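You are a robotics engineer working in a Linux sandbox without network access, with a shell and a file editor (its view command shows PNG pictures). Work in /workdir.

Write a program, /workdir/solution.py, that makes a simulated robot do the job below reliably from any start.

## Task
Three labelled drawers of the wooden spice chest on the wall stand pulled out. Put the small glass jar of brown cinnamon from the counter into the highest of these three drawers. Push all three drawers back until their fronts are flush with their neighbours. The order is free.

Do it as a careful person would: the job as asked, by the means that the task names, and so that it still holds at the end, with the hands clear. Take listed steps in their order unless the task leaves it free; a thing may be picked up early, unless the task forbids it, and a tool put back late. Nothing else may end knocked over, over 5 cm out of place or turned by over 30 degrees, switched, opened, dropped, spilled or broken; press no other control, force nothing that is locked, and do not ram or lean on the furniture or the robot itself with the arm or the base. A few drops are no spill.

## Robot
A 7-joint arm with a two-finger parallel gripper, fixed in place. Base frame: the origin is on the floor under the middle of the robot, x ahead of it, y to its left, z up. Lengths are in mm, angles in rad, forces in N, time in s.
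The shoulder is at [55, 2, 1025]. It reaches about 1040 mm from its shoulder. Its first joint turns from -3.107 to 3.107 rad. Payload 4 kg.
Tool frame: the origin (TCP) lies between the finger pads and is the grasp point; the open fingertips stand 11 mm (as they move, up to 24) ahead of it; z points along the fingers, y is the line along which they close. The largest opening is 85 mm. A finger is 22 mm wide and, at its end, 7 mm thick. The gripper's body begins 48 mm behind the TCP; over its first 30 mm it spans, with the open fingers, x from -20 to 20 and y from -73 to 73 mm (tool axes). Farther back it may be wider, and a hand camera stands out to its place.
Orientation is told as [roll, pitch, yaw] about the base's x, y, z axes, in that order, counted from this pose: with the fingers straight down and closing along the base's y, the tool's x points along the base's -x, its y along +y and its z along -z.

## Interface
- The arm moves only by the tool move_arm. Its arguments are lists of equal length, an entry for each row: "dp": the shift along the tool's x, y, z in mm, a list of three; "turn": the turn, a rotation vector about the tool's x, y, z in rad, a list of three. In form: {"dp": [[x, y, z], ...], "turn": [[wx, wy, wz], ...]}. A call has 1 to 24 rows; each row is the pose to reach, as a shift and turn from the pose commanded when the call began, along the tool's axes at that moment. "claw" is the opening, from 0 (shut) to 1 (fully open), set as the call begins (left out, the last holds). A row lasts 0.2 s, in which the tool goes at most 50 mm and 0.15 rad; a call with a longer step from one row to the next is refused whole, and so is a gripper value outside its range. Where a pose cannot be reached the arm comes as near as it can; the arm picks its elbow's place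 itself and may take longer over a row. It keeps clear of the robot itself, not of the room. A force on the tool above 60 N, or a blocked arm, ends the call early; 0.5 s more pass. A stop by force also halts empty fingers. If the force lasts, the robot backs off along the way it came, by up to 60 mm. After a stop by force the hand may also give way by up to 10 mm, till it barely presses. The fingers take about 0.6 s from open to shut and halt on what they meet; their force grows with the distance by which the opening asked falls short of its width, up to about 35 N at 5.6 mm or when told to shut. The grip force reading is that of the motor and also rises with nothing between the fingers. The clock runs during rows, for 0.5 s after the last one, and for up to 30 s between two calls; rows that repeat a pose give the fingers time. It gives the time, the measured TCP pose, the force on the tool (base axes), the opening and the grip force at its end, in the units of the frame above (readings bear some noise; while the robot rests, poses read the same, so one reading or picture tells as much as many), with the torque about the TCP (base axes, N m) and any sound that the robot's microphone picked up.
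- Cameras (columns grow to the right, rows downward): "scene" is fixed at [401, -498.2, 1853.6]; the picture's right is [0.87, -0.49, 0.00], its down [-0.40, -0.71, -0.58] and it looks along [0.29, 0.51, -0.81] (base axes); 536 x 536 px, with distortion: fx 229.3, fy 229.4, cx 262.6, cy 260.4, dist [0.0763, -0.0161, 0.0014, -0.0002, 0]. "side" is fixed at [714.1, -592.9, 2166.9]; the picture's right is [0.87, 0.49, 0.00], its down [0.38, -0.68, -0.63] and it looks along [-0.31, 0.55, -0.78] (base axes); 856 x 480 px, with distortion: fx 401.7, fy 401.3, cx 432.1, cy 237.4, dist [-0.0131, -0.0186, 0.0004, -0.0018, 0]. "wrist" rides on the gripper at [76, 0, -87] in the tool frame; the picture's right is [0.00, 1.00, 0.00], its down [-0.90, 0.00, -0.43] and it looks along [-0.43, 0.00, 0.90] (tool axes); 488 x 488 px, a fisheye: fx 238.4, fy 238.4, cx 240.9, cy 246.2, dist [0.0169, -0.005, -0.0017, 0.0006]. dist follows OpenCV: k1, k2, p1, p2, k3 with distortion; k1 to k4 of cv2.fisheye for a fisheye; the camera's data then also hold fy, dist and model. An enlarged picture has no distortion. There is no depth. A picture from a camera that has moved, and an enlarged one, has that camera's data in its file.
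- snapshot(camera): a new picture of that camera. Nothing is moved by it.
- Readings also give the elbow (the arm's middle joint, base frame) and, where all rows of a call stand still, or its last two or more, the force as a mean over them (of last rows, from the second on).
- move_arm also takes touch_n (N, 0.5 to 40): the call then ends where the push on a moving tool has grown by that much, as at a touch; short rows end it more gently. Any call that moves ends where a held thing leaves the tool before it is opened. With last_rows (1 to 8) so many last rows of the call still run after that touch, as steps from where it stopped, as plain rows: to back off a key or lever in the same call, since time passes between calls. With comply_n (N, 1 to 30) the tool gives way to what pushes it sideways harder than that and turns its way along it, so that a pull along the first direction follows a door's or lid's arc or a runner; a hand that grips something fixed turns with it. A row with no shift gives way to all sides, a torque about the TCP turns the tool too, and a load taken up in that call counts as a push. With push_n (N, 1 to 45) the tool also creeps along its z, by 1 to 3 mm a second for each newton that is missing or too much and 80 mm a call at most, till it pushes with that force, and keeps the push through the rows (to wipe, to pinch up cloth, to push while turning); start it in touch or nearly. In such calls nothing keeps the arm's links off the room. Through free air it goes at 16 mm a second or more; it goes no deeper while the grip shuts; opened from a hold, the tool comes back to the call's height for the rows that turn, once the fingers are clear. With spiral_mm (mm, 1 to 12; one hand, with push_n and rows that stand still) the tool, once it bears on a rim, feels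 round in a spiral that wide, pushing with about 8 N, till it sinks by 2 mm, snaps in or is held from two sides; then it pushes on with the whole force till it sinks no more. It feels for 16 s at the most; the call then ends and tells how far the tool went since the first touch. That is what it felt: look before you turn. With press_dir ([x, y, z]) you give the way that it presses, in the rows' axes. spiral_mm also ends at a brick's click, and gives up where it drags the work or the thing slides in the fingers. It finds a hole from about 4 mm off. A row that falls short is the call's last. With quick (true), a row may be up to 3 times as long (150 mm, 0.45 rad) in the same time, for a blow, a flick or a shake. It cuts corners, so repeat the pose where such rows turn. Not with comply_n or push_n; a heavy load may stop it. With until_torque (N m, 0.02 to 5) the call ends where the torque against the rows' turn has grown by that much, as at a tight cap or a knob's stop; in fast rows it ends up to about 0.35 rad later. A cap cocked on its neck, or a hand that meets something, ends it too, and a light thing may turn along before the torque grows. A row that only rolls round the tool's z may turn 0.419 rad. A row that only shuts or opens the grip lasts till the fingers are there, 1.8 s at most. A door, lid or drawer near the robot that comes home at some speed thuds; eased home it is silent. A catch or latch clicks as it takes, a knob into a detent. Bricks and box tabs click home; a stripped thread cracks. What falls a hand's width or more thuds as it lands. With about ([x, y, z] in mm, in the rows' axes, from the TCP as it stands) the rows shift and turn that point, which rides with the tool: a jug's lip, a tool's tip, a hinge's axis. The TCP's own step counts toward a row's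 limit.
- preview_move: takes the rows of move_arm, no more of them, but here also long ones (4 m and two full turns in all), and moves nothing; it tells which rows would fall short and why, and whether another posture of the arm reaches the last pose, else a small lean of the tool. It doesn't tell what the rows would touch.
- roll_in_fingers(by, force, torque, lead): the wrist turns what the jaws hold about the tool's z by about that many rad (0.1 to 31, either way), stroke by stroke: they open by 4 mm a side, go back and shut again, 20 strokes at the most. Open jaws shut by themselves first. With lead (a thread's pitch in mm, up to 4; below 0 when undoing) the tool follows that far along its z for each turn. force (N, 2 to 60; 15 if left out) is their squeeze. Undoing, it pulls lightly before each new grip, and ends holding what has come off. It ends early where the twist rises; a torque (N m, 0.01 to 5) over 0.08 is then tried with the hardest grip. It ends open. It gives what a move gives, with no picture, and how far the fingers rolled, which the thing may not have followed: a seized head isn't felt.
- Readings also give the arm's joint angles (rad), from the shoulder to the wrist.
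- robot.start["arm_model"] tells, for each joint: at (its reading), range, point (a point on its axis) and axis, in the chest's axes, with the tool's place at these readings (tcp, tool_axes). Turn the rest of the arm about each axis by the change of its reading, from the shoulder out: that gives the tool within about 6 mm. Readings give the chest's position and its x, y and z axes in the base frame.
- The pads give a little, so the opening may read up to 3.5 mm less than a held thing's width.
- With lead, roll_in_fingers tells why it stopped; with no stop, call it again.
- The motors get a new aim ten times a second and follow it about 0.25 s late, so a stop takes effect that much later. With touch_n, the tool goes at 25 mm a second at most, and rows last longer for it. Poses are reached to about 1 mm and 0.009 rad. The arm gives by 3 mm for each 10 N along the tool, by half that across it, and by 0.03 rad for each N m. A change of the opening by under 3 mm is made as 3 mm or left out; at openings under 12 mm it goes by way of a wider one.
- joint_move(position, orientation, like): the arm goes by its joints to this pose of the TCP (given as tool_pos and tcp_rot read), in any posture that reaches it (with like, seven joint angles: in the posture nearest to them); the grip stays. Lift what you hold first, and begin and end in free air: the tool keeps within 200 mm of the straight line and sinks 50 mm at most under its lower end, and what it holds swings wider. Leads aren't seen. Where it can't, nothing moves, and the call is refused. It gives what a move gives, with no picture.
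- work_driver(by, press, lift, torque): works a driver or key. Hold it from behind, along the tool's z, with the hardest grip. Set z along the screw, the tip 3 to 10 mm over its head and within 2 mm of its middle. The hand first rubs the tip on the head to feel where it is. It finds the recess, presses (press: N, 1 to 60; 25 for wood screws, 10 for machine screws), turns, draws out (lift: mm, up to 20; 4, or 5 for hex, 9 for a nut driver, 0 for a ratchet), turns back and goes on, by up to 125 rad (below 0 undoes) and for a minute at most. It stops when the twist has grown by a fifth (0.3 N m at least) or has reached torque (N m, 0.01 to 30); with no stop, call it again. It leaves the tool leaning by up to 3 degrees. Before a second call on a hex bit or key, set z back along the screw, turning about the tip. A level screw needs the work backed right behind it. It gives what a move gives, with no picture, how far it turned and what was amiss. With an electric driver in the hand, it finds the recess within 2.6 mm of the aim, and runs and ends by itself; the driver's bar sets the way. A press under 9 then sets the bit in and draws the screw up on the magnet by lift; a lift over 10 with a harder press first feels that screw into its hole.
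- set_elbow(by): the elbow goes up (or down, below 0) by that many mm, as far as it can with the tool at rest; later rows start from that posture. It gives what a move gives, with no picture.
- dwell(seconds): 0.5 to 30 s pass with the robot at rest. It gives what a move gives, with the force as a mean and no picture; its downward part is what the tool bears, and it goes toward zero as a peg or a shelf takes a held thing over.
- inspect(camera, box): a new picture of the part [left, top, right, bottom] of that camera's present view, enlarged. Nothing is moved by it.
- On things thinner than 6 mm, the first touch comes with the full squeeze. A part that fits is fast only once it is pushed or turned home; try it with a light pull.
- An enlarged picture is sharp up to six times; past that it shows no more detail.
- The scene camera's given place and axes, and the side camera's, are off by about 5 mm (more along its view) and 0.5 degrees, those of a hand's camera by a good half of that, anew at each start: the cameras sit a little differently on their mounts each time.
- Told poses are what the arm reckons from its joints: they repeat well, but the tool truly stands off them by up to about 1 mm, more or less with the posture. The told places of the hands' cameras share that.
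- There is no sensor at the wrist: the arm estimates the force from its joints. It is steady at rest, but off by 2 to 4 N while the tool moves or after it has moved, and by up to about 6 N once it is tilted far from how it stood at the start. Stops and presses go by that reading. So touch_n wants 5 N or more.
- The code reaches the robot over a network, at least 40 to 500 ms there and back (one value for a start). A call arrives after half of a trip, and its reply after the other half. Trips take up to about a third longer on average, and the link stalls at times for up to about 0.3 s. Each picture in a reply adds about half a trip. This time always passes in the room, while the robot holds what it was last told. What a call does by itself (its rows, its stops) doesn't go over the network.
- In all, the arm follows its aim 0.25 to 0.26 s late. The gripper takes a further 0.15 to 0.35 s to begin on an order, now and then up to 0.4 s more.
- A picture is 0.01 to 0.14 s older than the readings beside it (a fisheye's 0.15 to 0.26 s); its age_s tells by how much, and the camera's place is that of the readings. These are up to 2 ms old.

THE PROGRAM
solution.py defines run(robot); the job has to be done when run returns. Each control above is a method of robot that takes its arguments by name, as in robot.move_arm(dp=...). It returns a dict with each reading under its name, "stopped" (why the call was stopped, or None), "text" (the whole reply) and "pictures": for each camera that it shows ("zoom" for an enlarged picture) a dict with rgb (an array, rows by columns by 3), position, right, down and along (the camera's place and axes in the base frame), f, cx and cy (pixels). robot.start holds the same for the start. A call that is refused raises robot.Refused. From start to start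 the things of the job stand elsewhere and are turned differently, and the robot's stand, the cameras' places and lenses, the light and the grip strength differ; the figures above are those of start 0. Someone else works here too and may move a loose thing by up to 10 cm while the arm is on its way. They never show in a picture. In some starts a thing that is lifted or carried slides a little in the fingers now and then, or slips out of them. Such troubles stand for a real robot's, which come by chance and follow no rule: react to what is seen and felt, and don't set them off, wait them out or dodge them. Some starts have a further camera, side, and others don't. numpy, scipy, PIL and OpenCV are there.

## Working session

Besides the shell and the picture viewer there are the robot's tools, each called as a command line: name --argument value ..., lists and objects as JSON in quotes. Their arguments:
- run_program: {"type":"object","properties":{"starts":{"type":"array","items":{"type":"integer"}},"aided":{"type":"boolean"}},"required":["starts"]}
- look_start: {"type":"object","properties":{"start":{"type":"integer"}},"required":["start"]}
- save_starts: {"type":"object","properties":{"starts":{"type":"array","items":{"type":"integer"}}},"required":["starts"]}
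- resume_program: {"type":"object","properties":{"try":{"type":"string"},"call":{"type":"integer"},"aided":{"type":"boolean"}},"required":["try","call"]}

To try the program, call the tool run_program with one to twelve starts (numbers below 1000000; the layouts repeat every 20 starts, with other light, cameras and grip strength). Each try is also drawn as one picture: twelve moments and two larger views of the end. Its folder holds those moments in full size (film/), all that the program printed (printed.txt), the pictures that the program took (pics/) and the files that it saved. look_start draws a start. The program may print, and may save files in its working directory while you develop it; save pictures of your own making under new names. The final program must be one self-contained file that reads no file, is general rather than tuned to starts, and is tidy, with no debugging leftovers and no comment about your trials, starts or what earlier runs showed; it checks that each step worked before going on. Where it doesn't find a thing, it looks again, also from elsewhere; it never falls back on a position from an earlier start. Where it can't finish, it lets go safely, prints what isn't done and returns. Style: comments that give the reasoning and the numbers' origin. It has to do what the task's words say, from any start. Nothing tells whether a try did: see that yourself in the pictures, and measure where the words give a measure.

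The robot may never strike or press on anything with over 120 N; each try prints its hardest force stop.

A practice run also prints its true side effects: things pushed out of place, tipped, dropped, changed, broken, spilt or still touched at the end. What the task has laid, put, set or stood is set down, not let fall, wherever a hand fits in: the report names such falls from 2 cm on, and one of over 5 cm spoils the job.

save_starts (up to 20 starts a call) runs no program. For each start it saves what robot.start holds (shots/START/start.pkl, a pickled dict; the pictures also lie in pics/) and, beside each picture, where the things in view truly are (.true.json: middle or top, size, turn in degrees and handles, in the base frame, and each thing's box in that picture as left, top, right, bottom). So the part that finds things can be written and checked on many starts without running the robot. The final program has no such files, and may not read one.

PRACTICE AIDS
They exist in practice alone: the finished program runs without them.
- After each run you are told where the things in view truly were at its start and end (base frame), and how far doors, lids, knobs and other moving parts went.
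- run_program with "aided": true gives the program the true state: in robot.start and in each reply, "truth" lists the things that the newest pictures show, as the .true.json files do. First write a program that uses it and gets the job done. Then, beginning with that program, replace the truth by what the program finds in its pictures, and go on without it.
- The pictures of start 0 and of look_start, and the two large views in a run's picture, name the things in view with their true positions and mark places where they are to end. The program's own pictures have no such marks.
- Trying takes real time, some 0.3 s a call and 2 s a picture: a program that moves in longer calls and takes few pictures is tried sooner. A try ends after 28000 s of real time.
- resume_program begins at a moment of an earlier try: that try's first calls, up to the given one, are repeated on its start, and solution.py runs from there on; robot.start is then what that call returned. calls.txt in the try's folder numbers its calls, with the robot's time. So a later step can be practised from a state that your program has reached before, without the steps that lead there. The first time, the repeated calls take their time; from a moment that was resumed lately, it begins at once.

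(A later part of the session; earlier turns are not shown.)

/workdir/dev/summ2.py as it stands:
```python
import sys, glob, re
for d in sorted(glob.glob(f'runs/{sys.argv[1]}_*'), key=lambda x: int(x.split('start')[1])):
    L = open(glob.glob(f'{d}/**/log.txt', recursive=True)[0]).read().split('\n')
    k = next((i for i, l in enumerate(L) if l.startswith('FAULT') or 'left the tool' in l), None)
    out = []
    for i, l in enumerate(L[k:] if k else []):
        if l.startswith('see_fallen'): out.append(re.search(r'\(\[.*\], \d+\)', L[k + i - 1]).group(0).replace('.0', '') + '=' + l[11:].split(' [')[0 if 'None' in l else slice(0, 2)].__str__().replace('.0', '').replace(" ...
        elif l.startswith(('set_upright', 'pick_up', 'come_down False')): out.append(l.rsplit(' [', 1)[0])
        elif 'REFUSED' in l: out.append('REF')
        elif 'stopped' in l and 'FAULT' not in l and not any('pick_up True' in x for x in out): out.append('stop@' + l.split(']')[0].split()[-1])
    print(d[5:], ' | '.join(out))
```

run_program --starts '[42,47,53,41,44,46,49,58]' --aided true

```text
start 42: the program ran to its end; ended at 1398 s after 570 calls; force stops 0; side effects: none; picture: runs/021_start42/film.png
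truly, at the start (base frame, mm): cinnamon jar middle [483.0, -357.0, 909.0], turned 166.0 degrees; cinnamon drawer middle [308.0, 626.0, 1290.0], slid to 120.0 (shut 0.0, open 125.0); sugar drawer middle [549.0, 443.0, 1182.0], slid to 80.0 (shut 0.0, open 125.0); walnut drawer middle [428.0, 534.0, 1074.0], slid to 100.0 (shut 0.0, open 125.0); flour bowl middle [670.0, -175.0, 894.0], turned 135.0 degrees; chestnut middle [396.0, -339.0, 877.0], turned 135.0 degrees; dough mixer hook middle [870.0, 35.0, 970.0], turned to 0.0 degrees (shut 0.0, open 360.0); dough mixer head middle [923.0, -18.0, 1101.0], turned to -0.0 degrees (shut 0.0, open 55.0); mixer bowl middle [873.0, 32.0, 936.0], turned 135.0 degrees
truly, at the end (base frame, mm): cinnamon jar middle [406.0, 724.0, 1305.0], turned -129.0 degrees; cinnamon drawer middle [393.0, 711.0, 1290.0], slid to -0.0 (shut 0.0, open 125.0); sugar drawer middle [605.0, 499.0, 1182.0], slid to -0.0 (shut 0.0, open 125.0); walnut drawer middle [499.0, 605.0, 1074.0], slid to -0.0 (shut 0.0, open 125.0); mahlab drawer middle [605.0, 499.0, 1290.0], slid to 0.0 (shut 0.0, open 125.0); aniseed drawer middle [499.0, 605.0, 1290.0], slid to 0.0 (shut 0.0, open 125.0); sage drawer middle [499.0, 605.0, 1182.0], slid to 0.0 (shut 0.0, open 125.0); bay leaf drawer middle [605.0, 499.0, 1074.0], slid to 0.0 (shut 0.0, open 125.0)
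truly, parts that move: cinnamon drawer slides from 0 (shut) to 125 (open) mm: 120 at the start, -0 to 120 on the way, -0 at the end; sugar drawer slides from 0 (shut) to 125 (open) mm: 80 at the start, -0 to 80 on the way, -0 at the end; walnut drawer slides from 0 (shut) to 125 (open) mm: 100 at the start, -0 to 100 on the way, -0 at the end; dough mixer hook turns from 0 (shut) to 360 (open) degrees: 0 at the start, 0 to 0 on the way, 0 at the end; dough mixer head turns from 0 (shut) to 55 (open) degrees: -0 at the start, -0 to -0 on the way, -0 at the end; soap drawer slides from 0 (shut) to 125 (open) mm: 0 at the start, 0 to 0 on the way, 0 at the end; linden drawer slides from 0 (shut) to 125 (open) mm: 0 at the start, 0 to 0 on the way, 0 at the end; sage drawer slides from 0 (shut) to 125 (open) mm: 0 at the start, 0 to 0 on the way, 0 at the end
released on purpose
The jar stands in the highest drawer, and the three drawers are flush.

start 47: the program ran to its end; ended at 328 s after 161 calls; force stops 0; side effects: none; picture: runs/021_start47/film.png
truly, at the start (base frame, mm): cinnamon jar middle [704.0, -104.0, 909.0], turned 139.0 degrees; cinnamon drawer middle [450.0, 556.0, 1290.0], slid to 120.0 (shut 0.0, open 125.0); sugar drawer middle [690.0, 372.0, 1182.0], slid to 80.0 (shut 0.0, open 125.0); walnut drawer middle [570.0, 464.0, 1074.0], slid to 100.0 (shut 0.0, open 125.0)
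truly, at the end (base frame, mm): cinnamon jar middle [548.0, 657.0, 1305.0], turned -110.0 degrees; cinnamon drawer middle [534.0, 641.0, 1290.0], slid to -0.0 (shut 0.0, open 125.0); sugar drawer middle [747.0, 428.0, 1182.0], slid to -0.0 (shut 0.0, open 125.0); walnut drawer middle [641.0, 534.0, 1074.0], slid to -0.0 (shut 0.0, open 125.0); aniseed drawer middle [641.0, 534.0, 1290.0], slid to 0.0 (shut 0.0, open 125.0); mahlab drawer middle [747.0, 428.0, 1290.0], slid to 0.0 (shut 0.0, open 125.0); sage drawer middle [641.0, 534.0, 1182.0], slid to 0.0 (shut 0.0, open 125.0); sugar cube middle [713.0, 470.0, 1161.0], turned -57.0 degrees; bay leaf drawer middle [747.0, 428.0, 1074.0], slid to 0.0 (shut 0.0, open 125.0)
truly, parts that move: cinnamon drawer slides from 0 (shut) to 125 (open) mm: 120 at the start, -0 to 120 on the way, -0 at the end; sugar drawer slides from 0 (shut) to 125 (open) mm: 80 at the start, -0 to 80 on the way, -0 at the end; walnut drawer slides from 0 (shut) to 125 (open) mm: 100 at the start, -0 to 100 on the way, -0 at the end; sage drawer slides from 0 (shut) to 125 (open) mm: 0 at the start, 0 to 0 on the way, 0 at the end; mahlab drawer slides from 0 (shut) to 125 (open) mm: 0 at the start, 0 to 0 on the way, 0 at the end; aniseed drawer slides from 0 (shut) to 125 (open) mm: 0 at the start, 0 to 0 on the way, 0 at the end; linden drawer slides from 0 (shut) to 125 (open) mm: 0 at the start, 0 to 0 on the way, 0 at the end; soap drawer slides from 0 (shut) to 125 (open) mm: 0 at the start, 0 to 0 on the way, 0 at the end
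released on purpose
The jar stands in the highest drawer, and the three drawers are flush.

start 53: the program ran to its end; ended at 137 s after 75 calls; force stops 0; side effects: spice on the floor; picture: runs/021_start53/film.png
truly, at the start (base frame, mm): cinnamon jar middle [462.0, -565.0, 909.0], turned 78.0 degrees; cinnamon drawer middle [711.0, 75.0, 1290.0], slid to 120.0 (shut 0.0, open 125.0); sugar drawer middle [751.0, -225.0, 1182.0], slid to 80.0 (shut 0.0, open 125.0); walnut drawer middle [731.0, -75.0, 1074.0], slid to 100.0 (shut 0.0, open 125.0); walnut middle [736.0, -90.0, 1062.0], turned -88.0 degrees; walnut middle [737.0, -34.0, 1062.0], turned -103.0 degrees; sugar cube middle [756.0, -172.0, 1161.0], turned -102.0 degrees; sugar cube middle [754.0, -203.0, 1161.0], turned -84.0 degrees; walnut middle [788.0, -89.0, 1062.0], turned -107.0 degrees; walnut middle [787.0, -38.0, 1062.0], turned -99.0 degrees; sugar cube middle [786.0, -174.0, 1161.0], turned -73.0 degrees; sugar cube middle [783.0, -202.0, 1161.0], turned -70.0 degrees; sage drawer middle [831.0, -75.0, 1182.0], slid to 0.0 (shut 0.0, open 125.0); bay leaf drawer middle [831.0, -225.0, 1074.0], slid to 0.0 (shut 0.0, open 125.0); aniseed drawer middle [831.0, -75.0, 1290.0], slid to 0.0 (shut 0.0, open 125.0); linden drawer middle [831.0, 75.0, 1182.0], slid to 0.0 (shut 0.0, open 125.0)
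truly, at the end (base frame, mm): cinnamon jar middle [854.0, -71.0, 24.0], turned -6.0 degrees; cinnamon drawer middle [711.0, 75.0, 1290.0], slid to 120.0 (shut 0.0, open 125.0); sugar drawer middle [831.0, -225.0, 1182.0], slid to -0.0 (shut 0.0, open 125.0); walnut drawer middle [831.0, -75.0, 1074.0], slid to -0.0 (shut 0.0, open 125.0); chestnut middle [90.0, -670.0, 877.0], turned 90.0 degrees; white dough cloth middle [-373.0, -648.0, 868.0], its own corners [[-266.0, -745.0, 868.0], [-274.0, -547.0, 868.0], [-473.0, -555.0, 868.0], [-465.0, -752.0, 868.0]], 100% lying open; noodle roller crank middle [-221.0, -890.0, 923.0], turned to -0.0 degrees (shut 0.0, open 360.0)
truly, parts that move: cinnamon drawer slides from 0 (shut) to 125 (open) mm: 120 at the start, 120 to 120 on the way, 120 at the end; sugar drawer slides from 0 (shut) to 125 (open) mm: 80 at the start, -0 to 80 on the way, -0 at the end; walnut drawer slides from 0 (shut) to 125 (open) mm: 100 at the start, -0 to 100 on the way, -0 at the end; sage drawer slides from 0 (shut) to 125 (open) mm: 0 at the start, 0 to 0 on the way, 0 at the end; bay leaf drawer slides from 0 (shut) to 125 (open) mm: 0 at the start, 0 to 0 on the way, 0 at the end; aniseed drawer slides from 0 (shut) to 125 (open) mm: 0 at the start, 0 to 0 on the way, 0 at the end; linden drawer slides from 0 (shut) to 125 (open) mm: 0 at the start, 0 to 0 on the way, 0 at the end; garlic drawer slides from 0 (shut) to 125 (open) mm: 0 at the start, 0 to 0 on the way, 0 at the end
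released on purpose
Stopped: did not find the jar on the counter. Not done: put the jar into the highest drawer; shut that drawer.

start 41: the program ran to its end; ended at 207 s after 125 calls; force stops 0; side effects: none; picture: runs/021_start41/film.png
truly, at the start (base frame, mm): cinnamon jar middle [-14.0, -518.0, 909.0], turned -110.0 degrees; cinnamon drawer middle [411.0, 175.0, 1290.0], slid to 120.0 (shut 0.0, open 125.0); sugar drawer middle [451.0, -125.0, 1182.0], slid to 80.0 (shut 0.0, open 125.0); walnut drawer middle [431.0, 25.0, 1074.0], slid to 100.0 (shut 0.0, open 125.0); sugar cube middle [454.0, -103.0, 1161.0], turned -84.0 degrees; sugar cube middle [456.0, -72.0, 1161.0], turned -102.0 degrees; sugar cube middle [483.0, -102.0, 1161.0], turned -70.0 degrees; sugar cube middle [486.0, -74.0, 1161.0], turned -73.0 degrees; bay leaf drawer middle [531.0, -125.0, 1074.0], slid to 0.0 (shut 0.0, open 125.0); walnut middle [436.0, 10.0, 1062.0], turned -88.0 degrees; tea drawer middle [531.0, -275.0, 1182.0], slid to -0.0 (shut 0.0, open 125.0); clove drawer middle [531.0, -275.0, 1074.0], slid to 0.0 (shut 0.0, open 125.0); walnut middle [488.0, 11.0, 1062.0], turned -107.0 degrees; mahlab drawer middle [531.0, -125.0, 1290.0], slid to 0.0 (shut 0.0, open 125.0); walnut middle [437.0, 66.0, 1062.0], turned -103.0 degrees; soap drawer middle [531.0, -275.0, 1290.0], slid to 0.0 (shut 0.0, open 125.0)
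truly, at the end (base frame, mm): cinnamon jar middle [552.0, 175.0, 1305.0], turned -50.0 degrees; cinnamon drawer middle [531.0, 175.0, 1290.0], slid to -0.0 (shut 0.0, open 125.0); sugar drawer middle [531.0, -125.0, 1182.0], slid to -0.0 (shut 0.0, open 125.0); walnut drawer middle [531.0, 25.0, 1074.0], slid to -0.0 (shut 0.0, open 125.0); mahlab drawer middle [531.0, -125.0, 1290.0], slid to 0.0 (shut 0.0, open 125.0); aniseed drawer middle [531.0, 25.0, 1290.0], slid to 0.0 (shut 0.0, open 125.0); sage drawer middle [531.0, 25.0, 1182.0], slid to 0.0 (shut 0.0, open 125.0); sugar cube middle [536.0, -72.0, 1161.0], turned -102.0 degrees; sugar cube middle [534.0, -103.0, 1161.0], turned -84.0 degrees; sugar cube middle [563.0, -102.0, 1161.0], turned -70.0 degrees; sugar cube middle [566.0, -74.0, 1161.0], turned -73.0 degrees; bay leaf drawer middle [531.0, -125.0, 1074.0], slid to 0.0 (shut 0.0, open 125.0); soap drawer middle [531.0, -275.0, 1290.0], slid to 0.0 (shut 0.0, open 125.0); walnut middle [536.0, 10.0, 1062.0], turned -88.0 degrees; tea drawer middle [531.0, -275.0, 1182.0], slid to -0.0 (shut 0.0, open 125.0); linden drawer middle [531.0, 175.0, 1182.0], slid to 0.0 (shut 0.0, open 125.0)
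truly, parts that move: cinnamon drawer slides from 0 (shut) to 125 (open) mm: 120 at the start, -0 to 120 on the way, -0 at the end; sugar drawer slides from 0 (shut) to 125 (open) mm: 80 at the start, -0 to 80 on the way, -0 at the end; walnut drawer slides from 0 (shut) to 125 (open) mm: 100 at the start, -0 to 100 on the way, -0 at the end; bay leaf drawer slides from 0 (shut) to 125 (open) mm: 0 at the start, 0 to 0 on the way, 0 at the end; tea drawer slides from 0 (shut) to 125 (open) mm: -0 at the start, -0 to -0 on the way, -0 at the end; clove drawer slides from 0 (shut) to 125 (open) mm: 0 at the start, 0 to 0 on the way, 0 at the end; mahlab drawer slides from 0 (shut) to 125 (open) mm: 0 at the start, 0 to 0 on the way, 0 at the end; soap drawer slides from 0 (shut) to 125 (open) mm: 0 at the start, 0 to 0 on the way, 0 at the end
released on purpose
The jar stands in the highest drawer, and the three drawers are flush.

start 44: the program ran to its end; ended at 542 s after 242 calls; force stops 0; side effects: none; picture: runs/021_start44/film.png
truly, at the start (base frame, mm): cinnamon jar middle [32.0, -710.0, 909.0], turned 51.0 degrees; cinnamon drawer middle [511.0, 175.0, 1290.0], slid to 120.0 (shut 0.0, open 125.0); sugar drawer middle [551.0, -125.0, 1182.0], slid to 80.0 (shut 0.0, open 125.0); walnut drawer middle [531.0, 25.0, 1074.0], slid to 100.0 (shut 0.0, open 125.0); walnut middle [536.0, 10.0, 1062.0], turned -88.0 degrees; sugar cube middle [554.0, -103.0, 1161.0], turned -84.0 degrees; walnut middle [537.0, 66.0, 1062.0], turned -103.0 degrees; sugar cube middle [583.0, -102.0, 1161.0], turned -70.0 degrees; walnut middle [588.0, 11.0, 1062.0], turned -107.0 degrees; sage drawer middle [631.0, 25.0, 1182.0], slid to 0.0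 (shut 0.0, open 125.0); bay leaf drawer middle [631.0, -125.0, 1074.0], slid to 0.0 (shut 0.0, open 125.0); aniseed drawer middle [631.0, 25.0, 1290.0], slid to 0.0 (shut 0.0, open 125.0); mahlab drawer middle [631.0, -125.0, 1290.0], slid to 0.0 (shut 0.0, open 125.0); linden drawer middle [631.0, 175.0, 1182.0], slid to 0.0 (shut 0.0, open 125.0); garlic drawer middle [631.0, 175.0, 1074.0], slid to 0.0 (shut 0.0, open 125.0); tea drawer middle [631.0, -275.0, 1182.0], slid to -0.0 (shut 0.0, open 125.0)
truly, at the end (base frame, mm): cinnamon jar middle [660.0, 176.0, 1305.0], turned -144.0 degrees; cinnamon drawer middle [631.0, 175.0, 1290.0], slid to -0.0 (shut 0.0, open 125.0); sugar drawer middle [631.0, -125.0, 1182.0], slid to -0.0 (shut 0.0, open 125.0); walnut drawer middle [631.0, 25.0, 1074.0], slid to -0.0 (shut 0.0, open 125.0); mahlab drawer middle [631.0, -125.0, 1290.0], slid to 0.0 (shut 0.0, open 125.0); aniseed drawer middle [631.0, 25.0, 1290.0], slid to 0.0 (shut 0.0, open 125.0); sage drawer middle [631.0, 25.0, 1182.0], slid to 0.0 (shut 0.0, open 125.0); sugar cube middle [634.0, -103.0, 1161.0], turned -84.0 degrees; soap drawer middle [631.0, -275.0, 1290.0], slid to 0.0 (shut 0.0, open 125.0); sugar cube middle [663.0, -102.0, 1161.0], turned -70.0 degrees
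truly, parts that move: cinnamon drawer slides from 0 (shut) to 125 (open) mm: 120 at the start, -0 to 120.1 on the way, -0 at the end; sugar drawer slides from 0 (shut) to 125 (open) mm: 80 at the start, -0 to 80 on the way, -0 at the end; walnut drawer slides from 0 (shut) to 125 (open) mm: 100 at the start, -0 to 100 on the way, -0 at the end; sage drawer slides from 0 (shut) to 125 (open) mm: 0 at the start, 0 to 0 on the way, 0 at the end; bay leaf drawer slides from 0 (shut) to 125 (open) mm: 0 at the start, 0 to 0 on the way, 0 at the end; aniseed drawer slides from 0 (shut) to 125 (open) mm: 0 at the start, 0 to 0 on the way, 0 at the end; mahlab drawer slides from 0 (shut) to 125 (open) mm: 0 at the start, 0 to 0 on the way, 0 at the end; linden drawer slides from 0 (shut) to 125 (open) mm: 0 at the start, 0 to 0 on the way, 0 at the end
released on purpose
The jar stands in the highest drawer, and the three drawers are flush.

start 46: the program ran to its end; ended at 207 s after 137 calls; force stops 0; side effects: spice was dropped, not set down; cinnamon jar was let fall 12 cm into its place; picture: runs/021_start46/film.png
truly, at the start (base frame, mm): cinnamon jar middle [617.0, -436.0, 909.0], turned -56.0 degrees; cinnamon drawer middle [450.0, 485.0, 1290.0], slid to 120.0 (shut 0.0, open 125.0); sugar drawer middle [690.0, 301.0, 1182.0], slid to 80.0 (shut 0.0, open 125.0); walnut drawer middle [570.0, 393.0, 1074.0], slid to 100.0 (shut 0.0, open 125.0); sugar cube middle [677.0, 319.0, 1161.0], turned -39.0 degrees
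truly, at the end (base frame, mm): cinnamon jar middle [663.0, -384.0, 891.0], turned -38.0 degrees; cinnamon drawer middle [450.0, 485.0, 1290.0], slid to 120.0 (shut 0.0, open 125.0); sugar drawer middle [747.0, 358.0, 1182.0], slid to -0.0 (shut 0.0, open 125.0); walnut drawer middle [641.0, 464.0, 1074.0], slid to -0.0 (shut 0.0, open 125.0); flour bowl middle [812.0, -317.0, 894.0], turned 135.0 degrees; chestnut middle [537.0, -481.0, 877.0], turned 135.0 degrees; chilled noodle dough middle [806.0, -608.0, 893.0], turned 135.0 degrees; cake plate middle [806.0, -608.0, 877.0], turned 135.0 degrees; water glass middle [962.0, -453.0, 919.0], turned 135.0 degrees
truly, parts that move: cinnamon drawer slides from 0 (shut) to 125 (open) mm: 120 at the start, 120 to 120 on the way, 120 at the end; sugar drawer slides from 0 (shut) to 125 (open) mm: 80 at the start, -0 to 80 on the way, -0 at the end; walnut drawer slides from 0 (shut) to 125 (open) mm: 100 at the start, -0 to 100 on the way, -0 at the end; sage drawer slides from 0 (shut) to 125 (open) mm: 0 at the start, 0 to 0 on the way, 0 at the end; aniseed drawer slides from 0 (shut) to 125 (open) mm: 0 at the start, 0 to 0 on the way, 0 at the end; linden drawer slides from 0 (shut) to 125 (open) mm: 0 at the start, 0 to 0 on the way, 0 at the end; garlic drawer slides from 0 (shut) to 125 (open) mm: 0 at the start, 0 to 0 on the way, 0 at the end; mahlab drawer slides from 0 (shut) to 125 (open) mm: 0 at the start, 0 to 0 on the way, 0 at the end
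released on purpose
Stopped: did not find the jar on the counter. Not done: put the jar into the highest drawer; shut that drawer.

start 49: the program ran to its end; ended at 357 s after 179 calls; force stops 0; side effects: none; picture: runs/021_start49/film.png
truly, at the start (base frame, mm): cinnamon jar middle [54.0, -680.0, 909.0], turned 162.0 degrees; cinnamon drawer middle [611.0, 175.0, 1290.0], slid to 120.0 (shut 0.0, open 125.0); sugar drawer middle [651.0, -125.0, 1182.0], slid to 80.0 (shut 0.0, open 125.0); walnut drawer middle [631.0, 25.0, 1074.0], slid to 100.0 (shut 0.0, open 125.0); walnut middle [636.0, 10.0, 1062.0], turned -88.0 degrees; walnut middle [637.0, 66.0, 1062.0], turned -103.0 degrees; sugar cube middle [654.0, -103.0, 1161.0], turned -84.0 degrees; sugar cube middle [683.0, -102.0, 1161.0], turned -70.0 degrees; walnut middle [688.0, 11.0, 1062.0], turned -107.0 degrees; sage drawer middle [731.0, 25.0, 1182.0], slid to 0.0 (shut 0.0, open 125.0); bay leaf drawer middle [731.0, -125.0, 1074.0], slid to 0.0 (shut 0.0, open 125.0); aniseed drawer middle [731.0, 25.0, 1290.0], slid to 0.0 (shut 0.0, open 125.0); mahlab drawer middle [731.0, -125.0, 1290.0], slid to 0.0 (shut 0.0, open 125.0); linden drawer middle [731.0, 175.0, 1182.0], slid to 0.0 (shut 0.0, open 125.0); garlic drawer middle [731.0, 175.0, 1074.0], slid to 0.0 (shut 0.0, open 125.0); tea drawer middle [731.0, -275.0, 1182.0], slid to -0.0 (shut 0.0, open 125.0)
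truly, at the end (base frame, mm): cinnamon jar middle [751.0, 175.0, 1305.0], turned 3.0 degrees; cinnamon drawer middle [731.0, 175.0, 1290.0], slid to -0.0 (shut 0.0, open 125.0); sugar drawer middle [731.0, -125.0, 1182.0], slid to -0.0 (shut 0.0, open 125.0); walnut drawer middle [731.0, 25.0, 1074.0], slid to -0.0 (shut 0.0, open 125.0); aniseed drawer middle [731.0, 25.0, 1290.0], slid to 0.0 (shut 0.0, open 125.0); mahlab drawer middle [731.0, -125.0, 1290.0], slid to 0.0 (shut 0.0, open 125.0); sage drawer middle [731.0, 25.0, 1182.0], slid to 0.0 (shut 0.0, open 125.0); sugar cube middle [734.0, -103.0, 1161.0], turned -84.0 degrees; soap drawer middle [731.0, -275.0, 1290.0], slid to 0.0 (shut 0.0, open 125.0); sugar cube middle [763.0, -102.0, 1161.0], turned -70.0 degrees
truly, parts that move: cinnamon drawer slides from 0 (shut) to 125 (open) mm: 120 at the start, -0 to 120 on the way, -0 at the end; sugar drawer slides from 0 (shut) to 125 (open) mm: 80 at the start, -0 to 80 on the way, -0 at the end; walnut drawer slides from 0 (shut) to 125 (open) mm: 100 at the start, -0 to 100 on the way, -0 at the end; sage drawer slides from 0 (shut) to 125 (open) mm: 0 at the start, 0 to 0 on the way, 0 at the end; bay leaf drawer slides from 0 (shut) to 125 (open) mm: 0 at the start, 0 to 0 on the way, 0 at the end; aniseed drawer slides from 0 (shut) to 125 (open) mm: 0 at the start, 0 to 0 on the way, 0 at the end; mahlab drawer slides from 0 (shut) to 125 (open) mm: 0 at the start, 0 to 0 on the way, 0 at the end; linden drawer slides from 0 (shut) to 125 (open) mm: 0 at the start, 0 to 0 on the way, 0 at the end
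released on purpose
The jar stands in the highest drawer, and the three drawers are flush.

start 58: the program ran to its end; ended at 398 s after 171 calls; force stops 0; side effects: none; picture: runs/021_start58/film.png
truly, at the start (base frame, mm): cinnamon jar middle [182.0, -621.0, 909.0], turned -147.0 degrees; cinnamon drawer middle [511.0, 75.0, 1290.0], slid to 120.0 (shut 0.0, open 125.0); sugar drawer middle [551.0, -225.0, 1182.0], slid to 80.0 (shut 0.0, open 125.0); walnut drawer middle [531.0, -75.0, 1074.0], slid to 100.0 (shut 0.0, open 125.0); linden drawer middle [631.0, 75.0, 1182.0], slid to 0.0 (shut 0.0, open 125.0); garlic drawer middle [631.0, 75.0, 1074.0], slid to 0.0 (shut 0.0, open 125.0); walnut middle [537.0, -34.0, 1062.0], turned -103.0 degrees; walnut middle [587.0, -38.0, 1062.0], turned -99.0 degrees; walnut middle [536.0, -90.0, 1062.0], turned -88.0 degrees; walnut middle [588.0, -89.0, 1062.0], turned -107.0 degrees; sage drawer middle [631.0, -75.0, 1182.0], slid to 0.0 (shut 0.0, open 125.0)
truly, at the end (base frame, mm): cinnamon jar middle [651.0, 75.0, 1305.0], turned -74.0 degrees; cinnamon drawer middle [631.0, 75.0, 1290.0], slid to -0.0 (shut 0.0, open 125.0); sugar drawer middle [631.0, -225.0, 1182.0], slid to -0.0 (shut 0.0, open 125.0); walnut drawer middle [631.0, -75.0, 1074.0], slid to -0.0 (shut 0.0, open 125.0); aniseed drawer middle [631.0, -75.0, 1290.0], slid to 0.0 (shut 0.0, open 125.0); mahlab drawer middle [631.0, -225.0, 1290.0], slid to 0.0 (shut 0.0, open 125.0); sage drawer middle [631.0, -75.0, 1182.0], slid to 0.0 (shut 0.0, open 125.0); sugar cube middle [636.0, -172.0, 1161.0], turned -102.0 degrees; sugar cube middle [634.0, -203.0, 1161.0], turned -84.0 degrees; soap drawer middle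 [631.0, -375.0, 1290.0], slid to 0.0 (shut 0.0, open 125.0); sugar cube middle [663.0, -202.0, 1161.0], turned -70.0 degrees; sugar cube middle [666.0, -174.0, 1161.0], turned -73.0 degrees
truly, parts that move: cinnamon drawer slides from 0 (shut) to 125 (open) mm: 120 at the start, -0 to 120 on the way, -0 at the end; sugar drawer slides from 0 (shut) to 125 (open) mm: 80 at the start, -0 to 80 on the way, -0 at the end; walnut drawer slides from 0 (shut) to 125 (open) mm: 100 at the start, -0 to 100 on the way, -0 at the end; linden drawer slides from 0 (shut) to 125 (open) mm: 0 at the start, 0 to 0 on the way, 0 at the end; garlic drawer slides from 0 (shut) to 125 (open) mm: 0 at the start, 0 to 0 on the way, 0 at the end; sage drawer slides from 0 (shut) to 125 (open) mm: 0 at the start, 0 to 0 on the way, 0 at the end; aniseed drawer slides from 0 (shut) to 125 (open) mm: 0 at the start, 0 to 0 on the way, 0 at the end; mahlab drawer slides from 0 (shut) to 125 (open) mm: 0 at the start, 0 to 0 on the way, 0 at the end
released on purpose
The jar stands in the highest drawer, and the three drawers are flush.
```

```bash
cd /workdir && cp dev/good3.py solution.py && python dev/summ2.py 021 | cut -c1-1500
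```

```text
021_start41 come_down False | pick_up False | pick_up True
021_start42 ([530, -312, 891], 90)=[([[503, -342],, 563, -283]], np.float32(0.24))] | ([530, -312, 891], 90)=[([[501, -344],, 561, -285]], np.float32(0.22))] | stop@917.6 | set_upright [ 481.1 -358.2  951. ] | stop@1060.8 | ([409, -378, 891], 90)=[([[449, -373],, 367, -390]], np.float32(0.22))] | ([409, -378, 891], 90)=[([[449, -371],, 367, -388]], np.float32(0.22))] | stop@905.3 | set_upright [ 397.3 -382.2  951. ] | ([409, -378, 891], 90)=[([[452, -373],, 370, -391]], np.float32(0.21))] | ([409, -378, 891], 90)=[([[448, -371],, 366, -389]], np.float32(0.22))] | stop@905.1 | set_upright [ 397.5 -382.3  951. ] | ([409, -378, 891], 90)=[([[451, -372],, 368, -389]], np.float32(0.21))] | ([409, -378, 891], 90)=[([[449, -372],, 366, -389]], np.float32(0.22))] | stop@902.6 | set_upright [ 397.6 -382.   951. ] | ([409, -378, 891], 90)=[([[451, -371],, 369, -389]], np.float32(0.21))] | ([409, -378, 891], 90)=[([[449, -371],, 367, -389]], np.float32(0.21))] | stop@901.5 | set_upright [ 397.2 -381.6  951. ] | ([409, -378, 891], 90)=[([[450, -371],, 368, -388]], np.float32(0.21))] | ([409, -378, 891], 90)=[([[448, -371],, 366, -388]], np.float32(0.22))] | stop@903.6 | set_upright [ 397.8 -381.5  951. ] | ([409, -378, 891], 90)=[([[451, -373],, 369, -390]], np.float32(0.2))] | ([409, -378, 891], 90)=[([[447, -371],, 365, -388]], np.float32(0.21))] | stop@903.7 | set_upright [ 395.8 -381.4  951. ] | ([409, -378, 891], 90)=[([[450, -372],, 368, -389]], np.float32(0.2))] | ([409, -378, 891
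021_start44 ([156, -735, 892], 90)=[([[145, -706],, 179, -783]], np.float32(0.18))] | ([156, -735, 892], 90)=[([[139, -698],, 173, -775]], np.float32(0.22))] | stop@905.4 | set_upright [ 159.2 -747.2  951. ] | ([160, -733, 891], 90)=[([[148, -699],, 182, -776]], np.float32(0.22))] | ([160, -733, 891], 90)=[([[146, -697],, 180, -774]], np.float32(0.22))] | stop@912.4 | set_upright [ 166.4 -747.5  951. ] | ([160, -733, 891], 90)=[([[145, -700],, 183, -775]], np.float32(0.22))] | ([160, -733, 891], 90)=[([[147, -695],, 181, -772]], np.float32(0.23))] | stop@905.7 | set_upright [ 168.4 -745.   951. ] | ([160, -733, 891], 90)=[([[143, -702],, 181, -776]], np.float32(0.21))] | ([160, -733, 891], 90)=[([[143, -698],, 181, -772]], np.float32(0.23))] | stop@911.8 | set_upright [ 166.5 -748.7  951. ] | ([160, -733, 891], 90)=[([[149, -698],, 184, -775]], np.float32(0.24))] | ([160, -733, 891], 90)=[([[147, -696],, 182, -773]], np.float32(0.25))] | stop@897.1 | set_upright [  61.1 -470.2  951. ] | ([53, -481, 891], 90)=[([[30, -518],, 80, -450]], np.float32(0.17))] | ([53, -481, 891], 90)=[([[32, -512],, 82, -444]], np.float32(0.21))] | stop@923.3 | set_upright [  34.5 -708.4  951. ] | come_down False | pick_up False | pick_up True
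021_start46 stop@1066.8 | ([663, -384, 891], 90)=[([[639, -416],, 689, -348]], np.float32(0.25))] | ([663, -384, 891], 90)=[([[636, -415],, 688, -350]], np.float32(0.21))] | set_upright None | ([663, -384, 891], 90)=[([[638, -417],, 684, -347]], np.float32(0.22))] | ([663, -384, 891], 90)=[([[637, -415],, 689, -350]], np.float32(0.21))] | set_upright None | ([663, -384, 891], 90)=[([[625, -408],, 682, -345]], np.float32(0.2))] | ([663, -384, 891], 90)=[([[637, -415],, 690, -350]], np.float32(0.21))] | set_upright None | ([663, -384, 891], 90)=[([[637, -416],, 683, -346]], np.float32(0.22))] | ([663, -384, 891], 90)=[([[636, -416],, 688, -351]], np.float32(0.21))] | set_upright None | ([663, -384, 891], 90)=[([[637, -418],, 682, -347]], np.float32(0.21))] | ([663, -384, 891], 90)=[([[637, -415],, 690, -350]], np.float32(0.21))] | set_upright None | ([663, -384, 891], 90)=[([[638, -416],, 683, -346]], np.float32(0.22))] | ([663, -384, 891], 90)=[([[636, -416],, 689, -350]], np.float32(0.21))] | set_upright None
021_start47 ([702, -174, 891], 90)=[([[700, -136],, 700, -220]], np.float32(0.19))] | ([702, -174, 891], 90)=[([[696, -134],, 705, -218]], np.float32(0.23))] | stop@896.9 | set_upright [ 431.  -372.1  951. ] | ([439, -381, 891], 90)=[([[471, -414],, 411, -354]], np.float32(0.12))] | ([439, -381, 891], 90)=[([[467, -410],, 407, -350]], np.float32(0.18))] | stop@921.1 | set_upright [ 702.5 -104.1  951. ] | pick_up True
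021_start49 ([-12, -714, 891], 90)=[([[13, -685],, -36, -752]], np.float32(0.22))] | ([-12, -714, 891], 90)=[([[15, -681],, -34, -748]], np.float32(0.23))] | stop@897.5 | set_upright [  59.5 -466.4  951. ] | ([60, -476, 891], 90)=[([[66, -518],, 61, -434]], np.float32(0.2))] | ([60, -476, 891], 90)=[([[68, -518],, 59, -435]], np.float32(0.2))] | stop@896.6 | set_upright [  57.  -678.6  951. ] | ([54, -688, 891], 90)=[([[46, -731],, 68, -650]], np.float32(0.19))] | ([54, -688, 891], 90)=[([[46, -725],, 68, -644]], np.float32(0.16))] | stop@923.9 | set_upright [  56.2 -678.6  951. ] | pick_up True
021_start53 ([854, -71, 24], 90)=(None, 0.11) | set_upright None
021_start58 ([117, -661, 891], 90)=[([[155, -658],, 71, -658]], np.float32(0.25))] | ([117, -661, 891], 90)=[([[156, -651],, 74, -669]], np.float32(0.19))] | stop@965. | set_upright [ 104.5 -661.4  951. ] | ([112, -664, 891], 90)=[([[152, -659],, 68, -659]], np.float32(0.21))] | ([112, -664, 891], 90)=[([[152, -655],, 69, -672]], np.float32(0.19))] | stop@896.5 | set_upright [ 181.1 -619.5  951. ] | ([181, -631, 891], 90)=[([[181, -678],, 181, -594]], np.float32(0.13))] | ([181, -631, 891], 90)=[([[179, -672],, 179, -588]], np.float32(0.19))] | stop@920.6 | set_upright [ 181.4 -619.6  951. ] | pick_up True
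```

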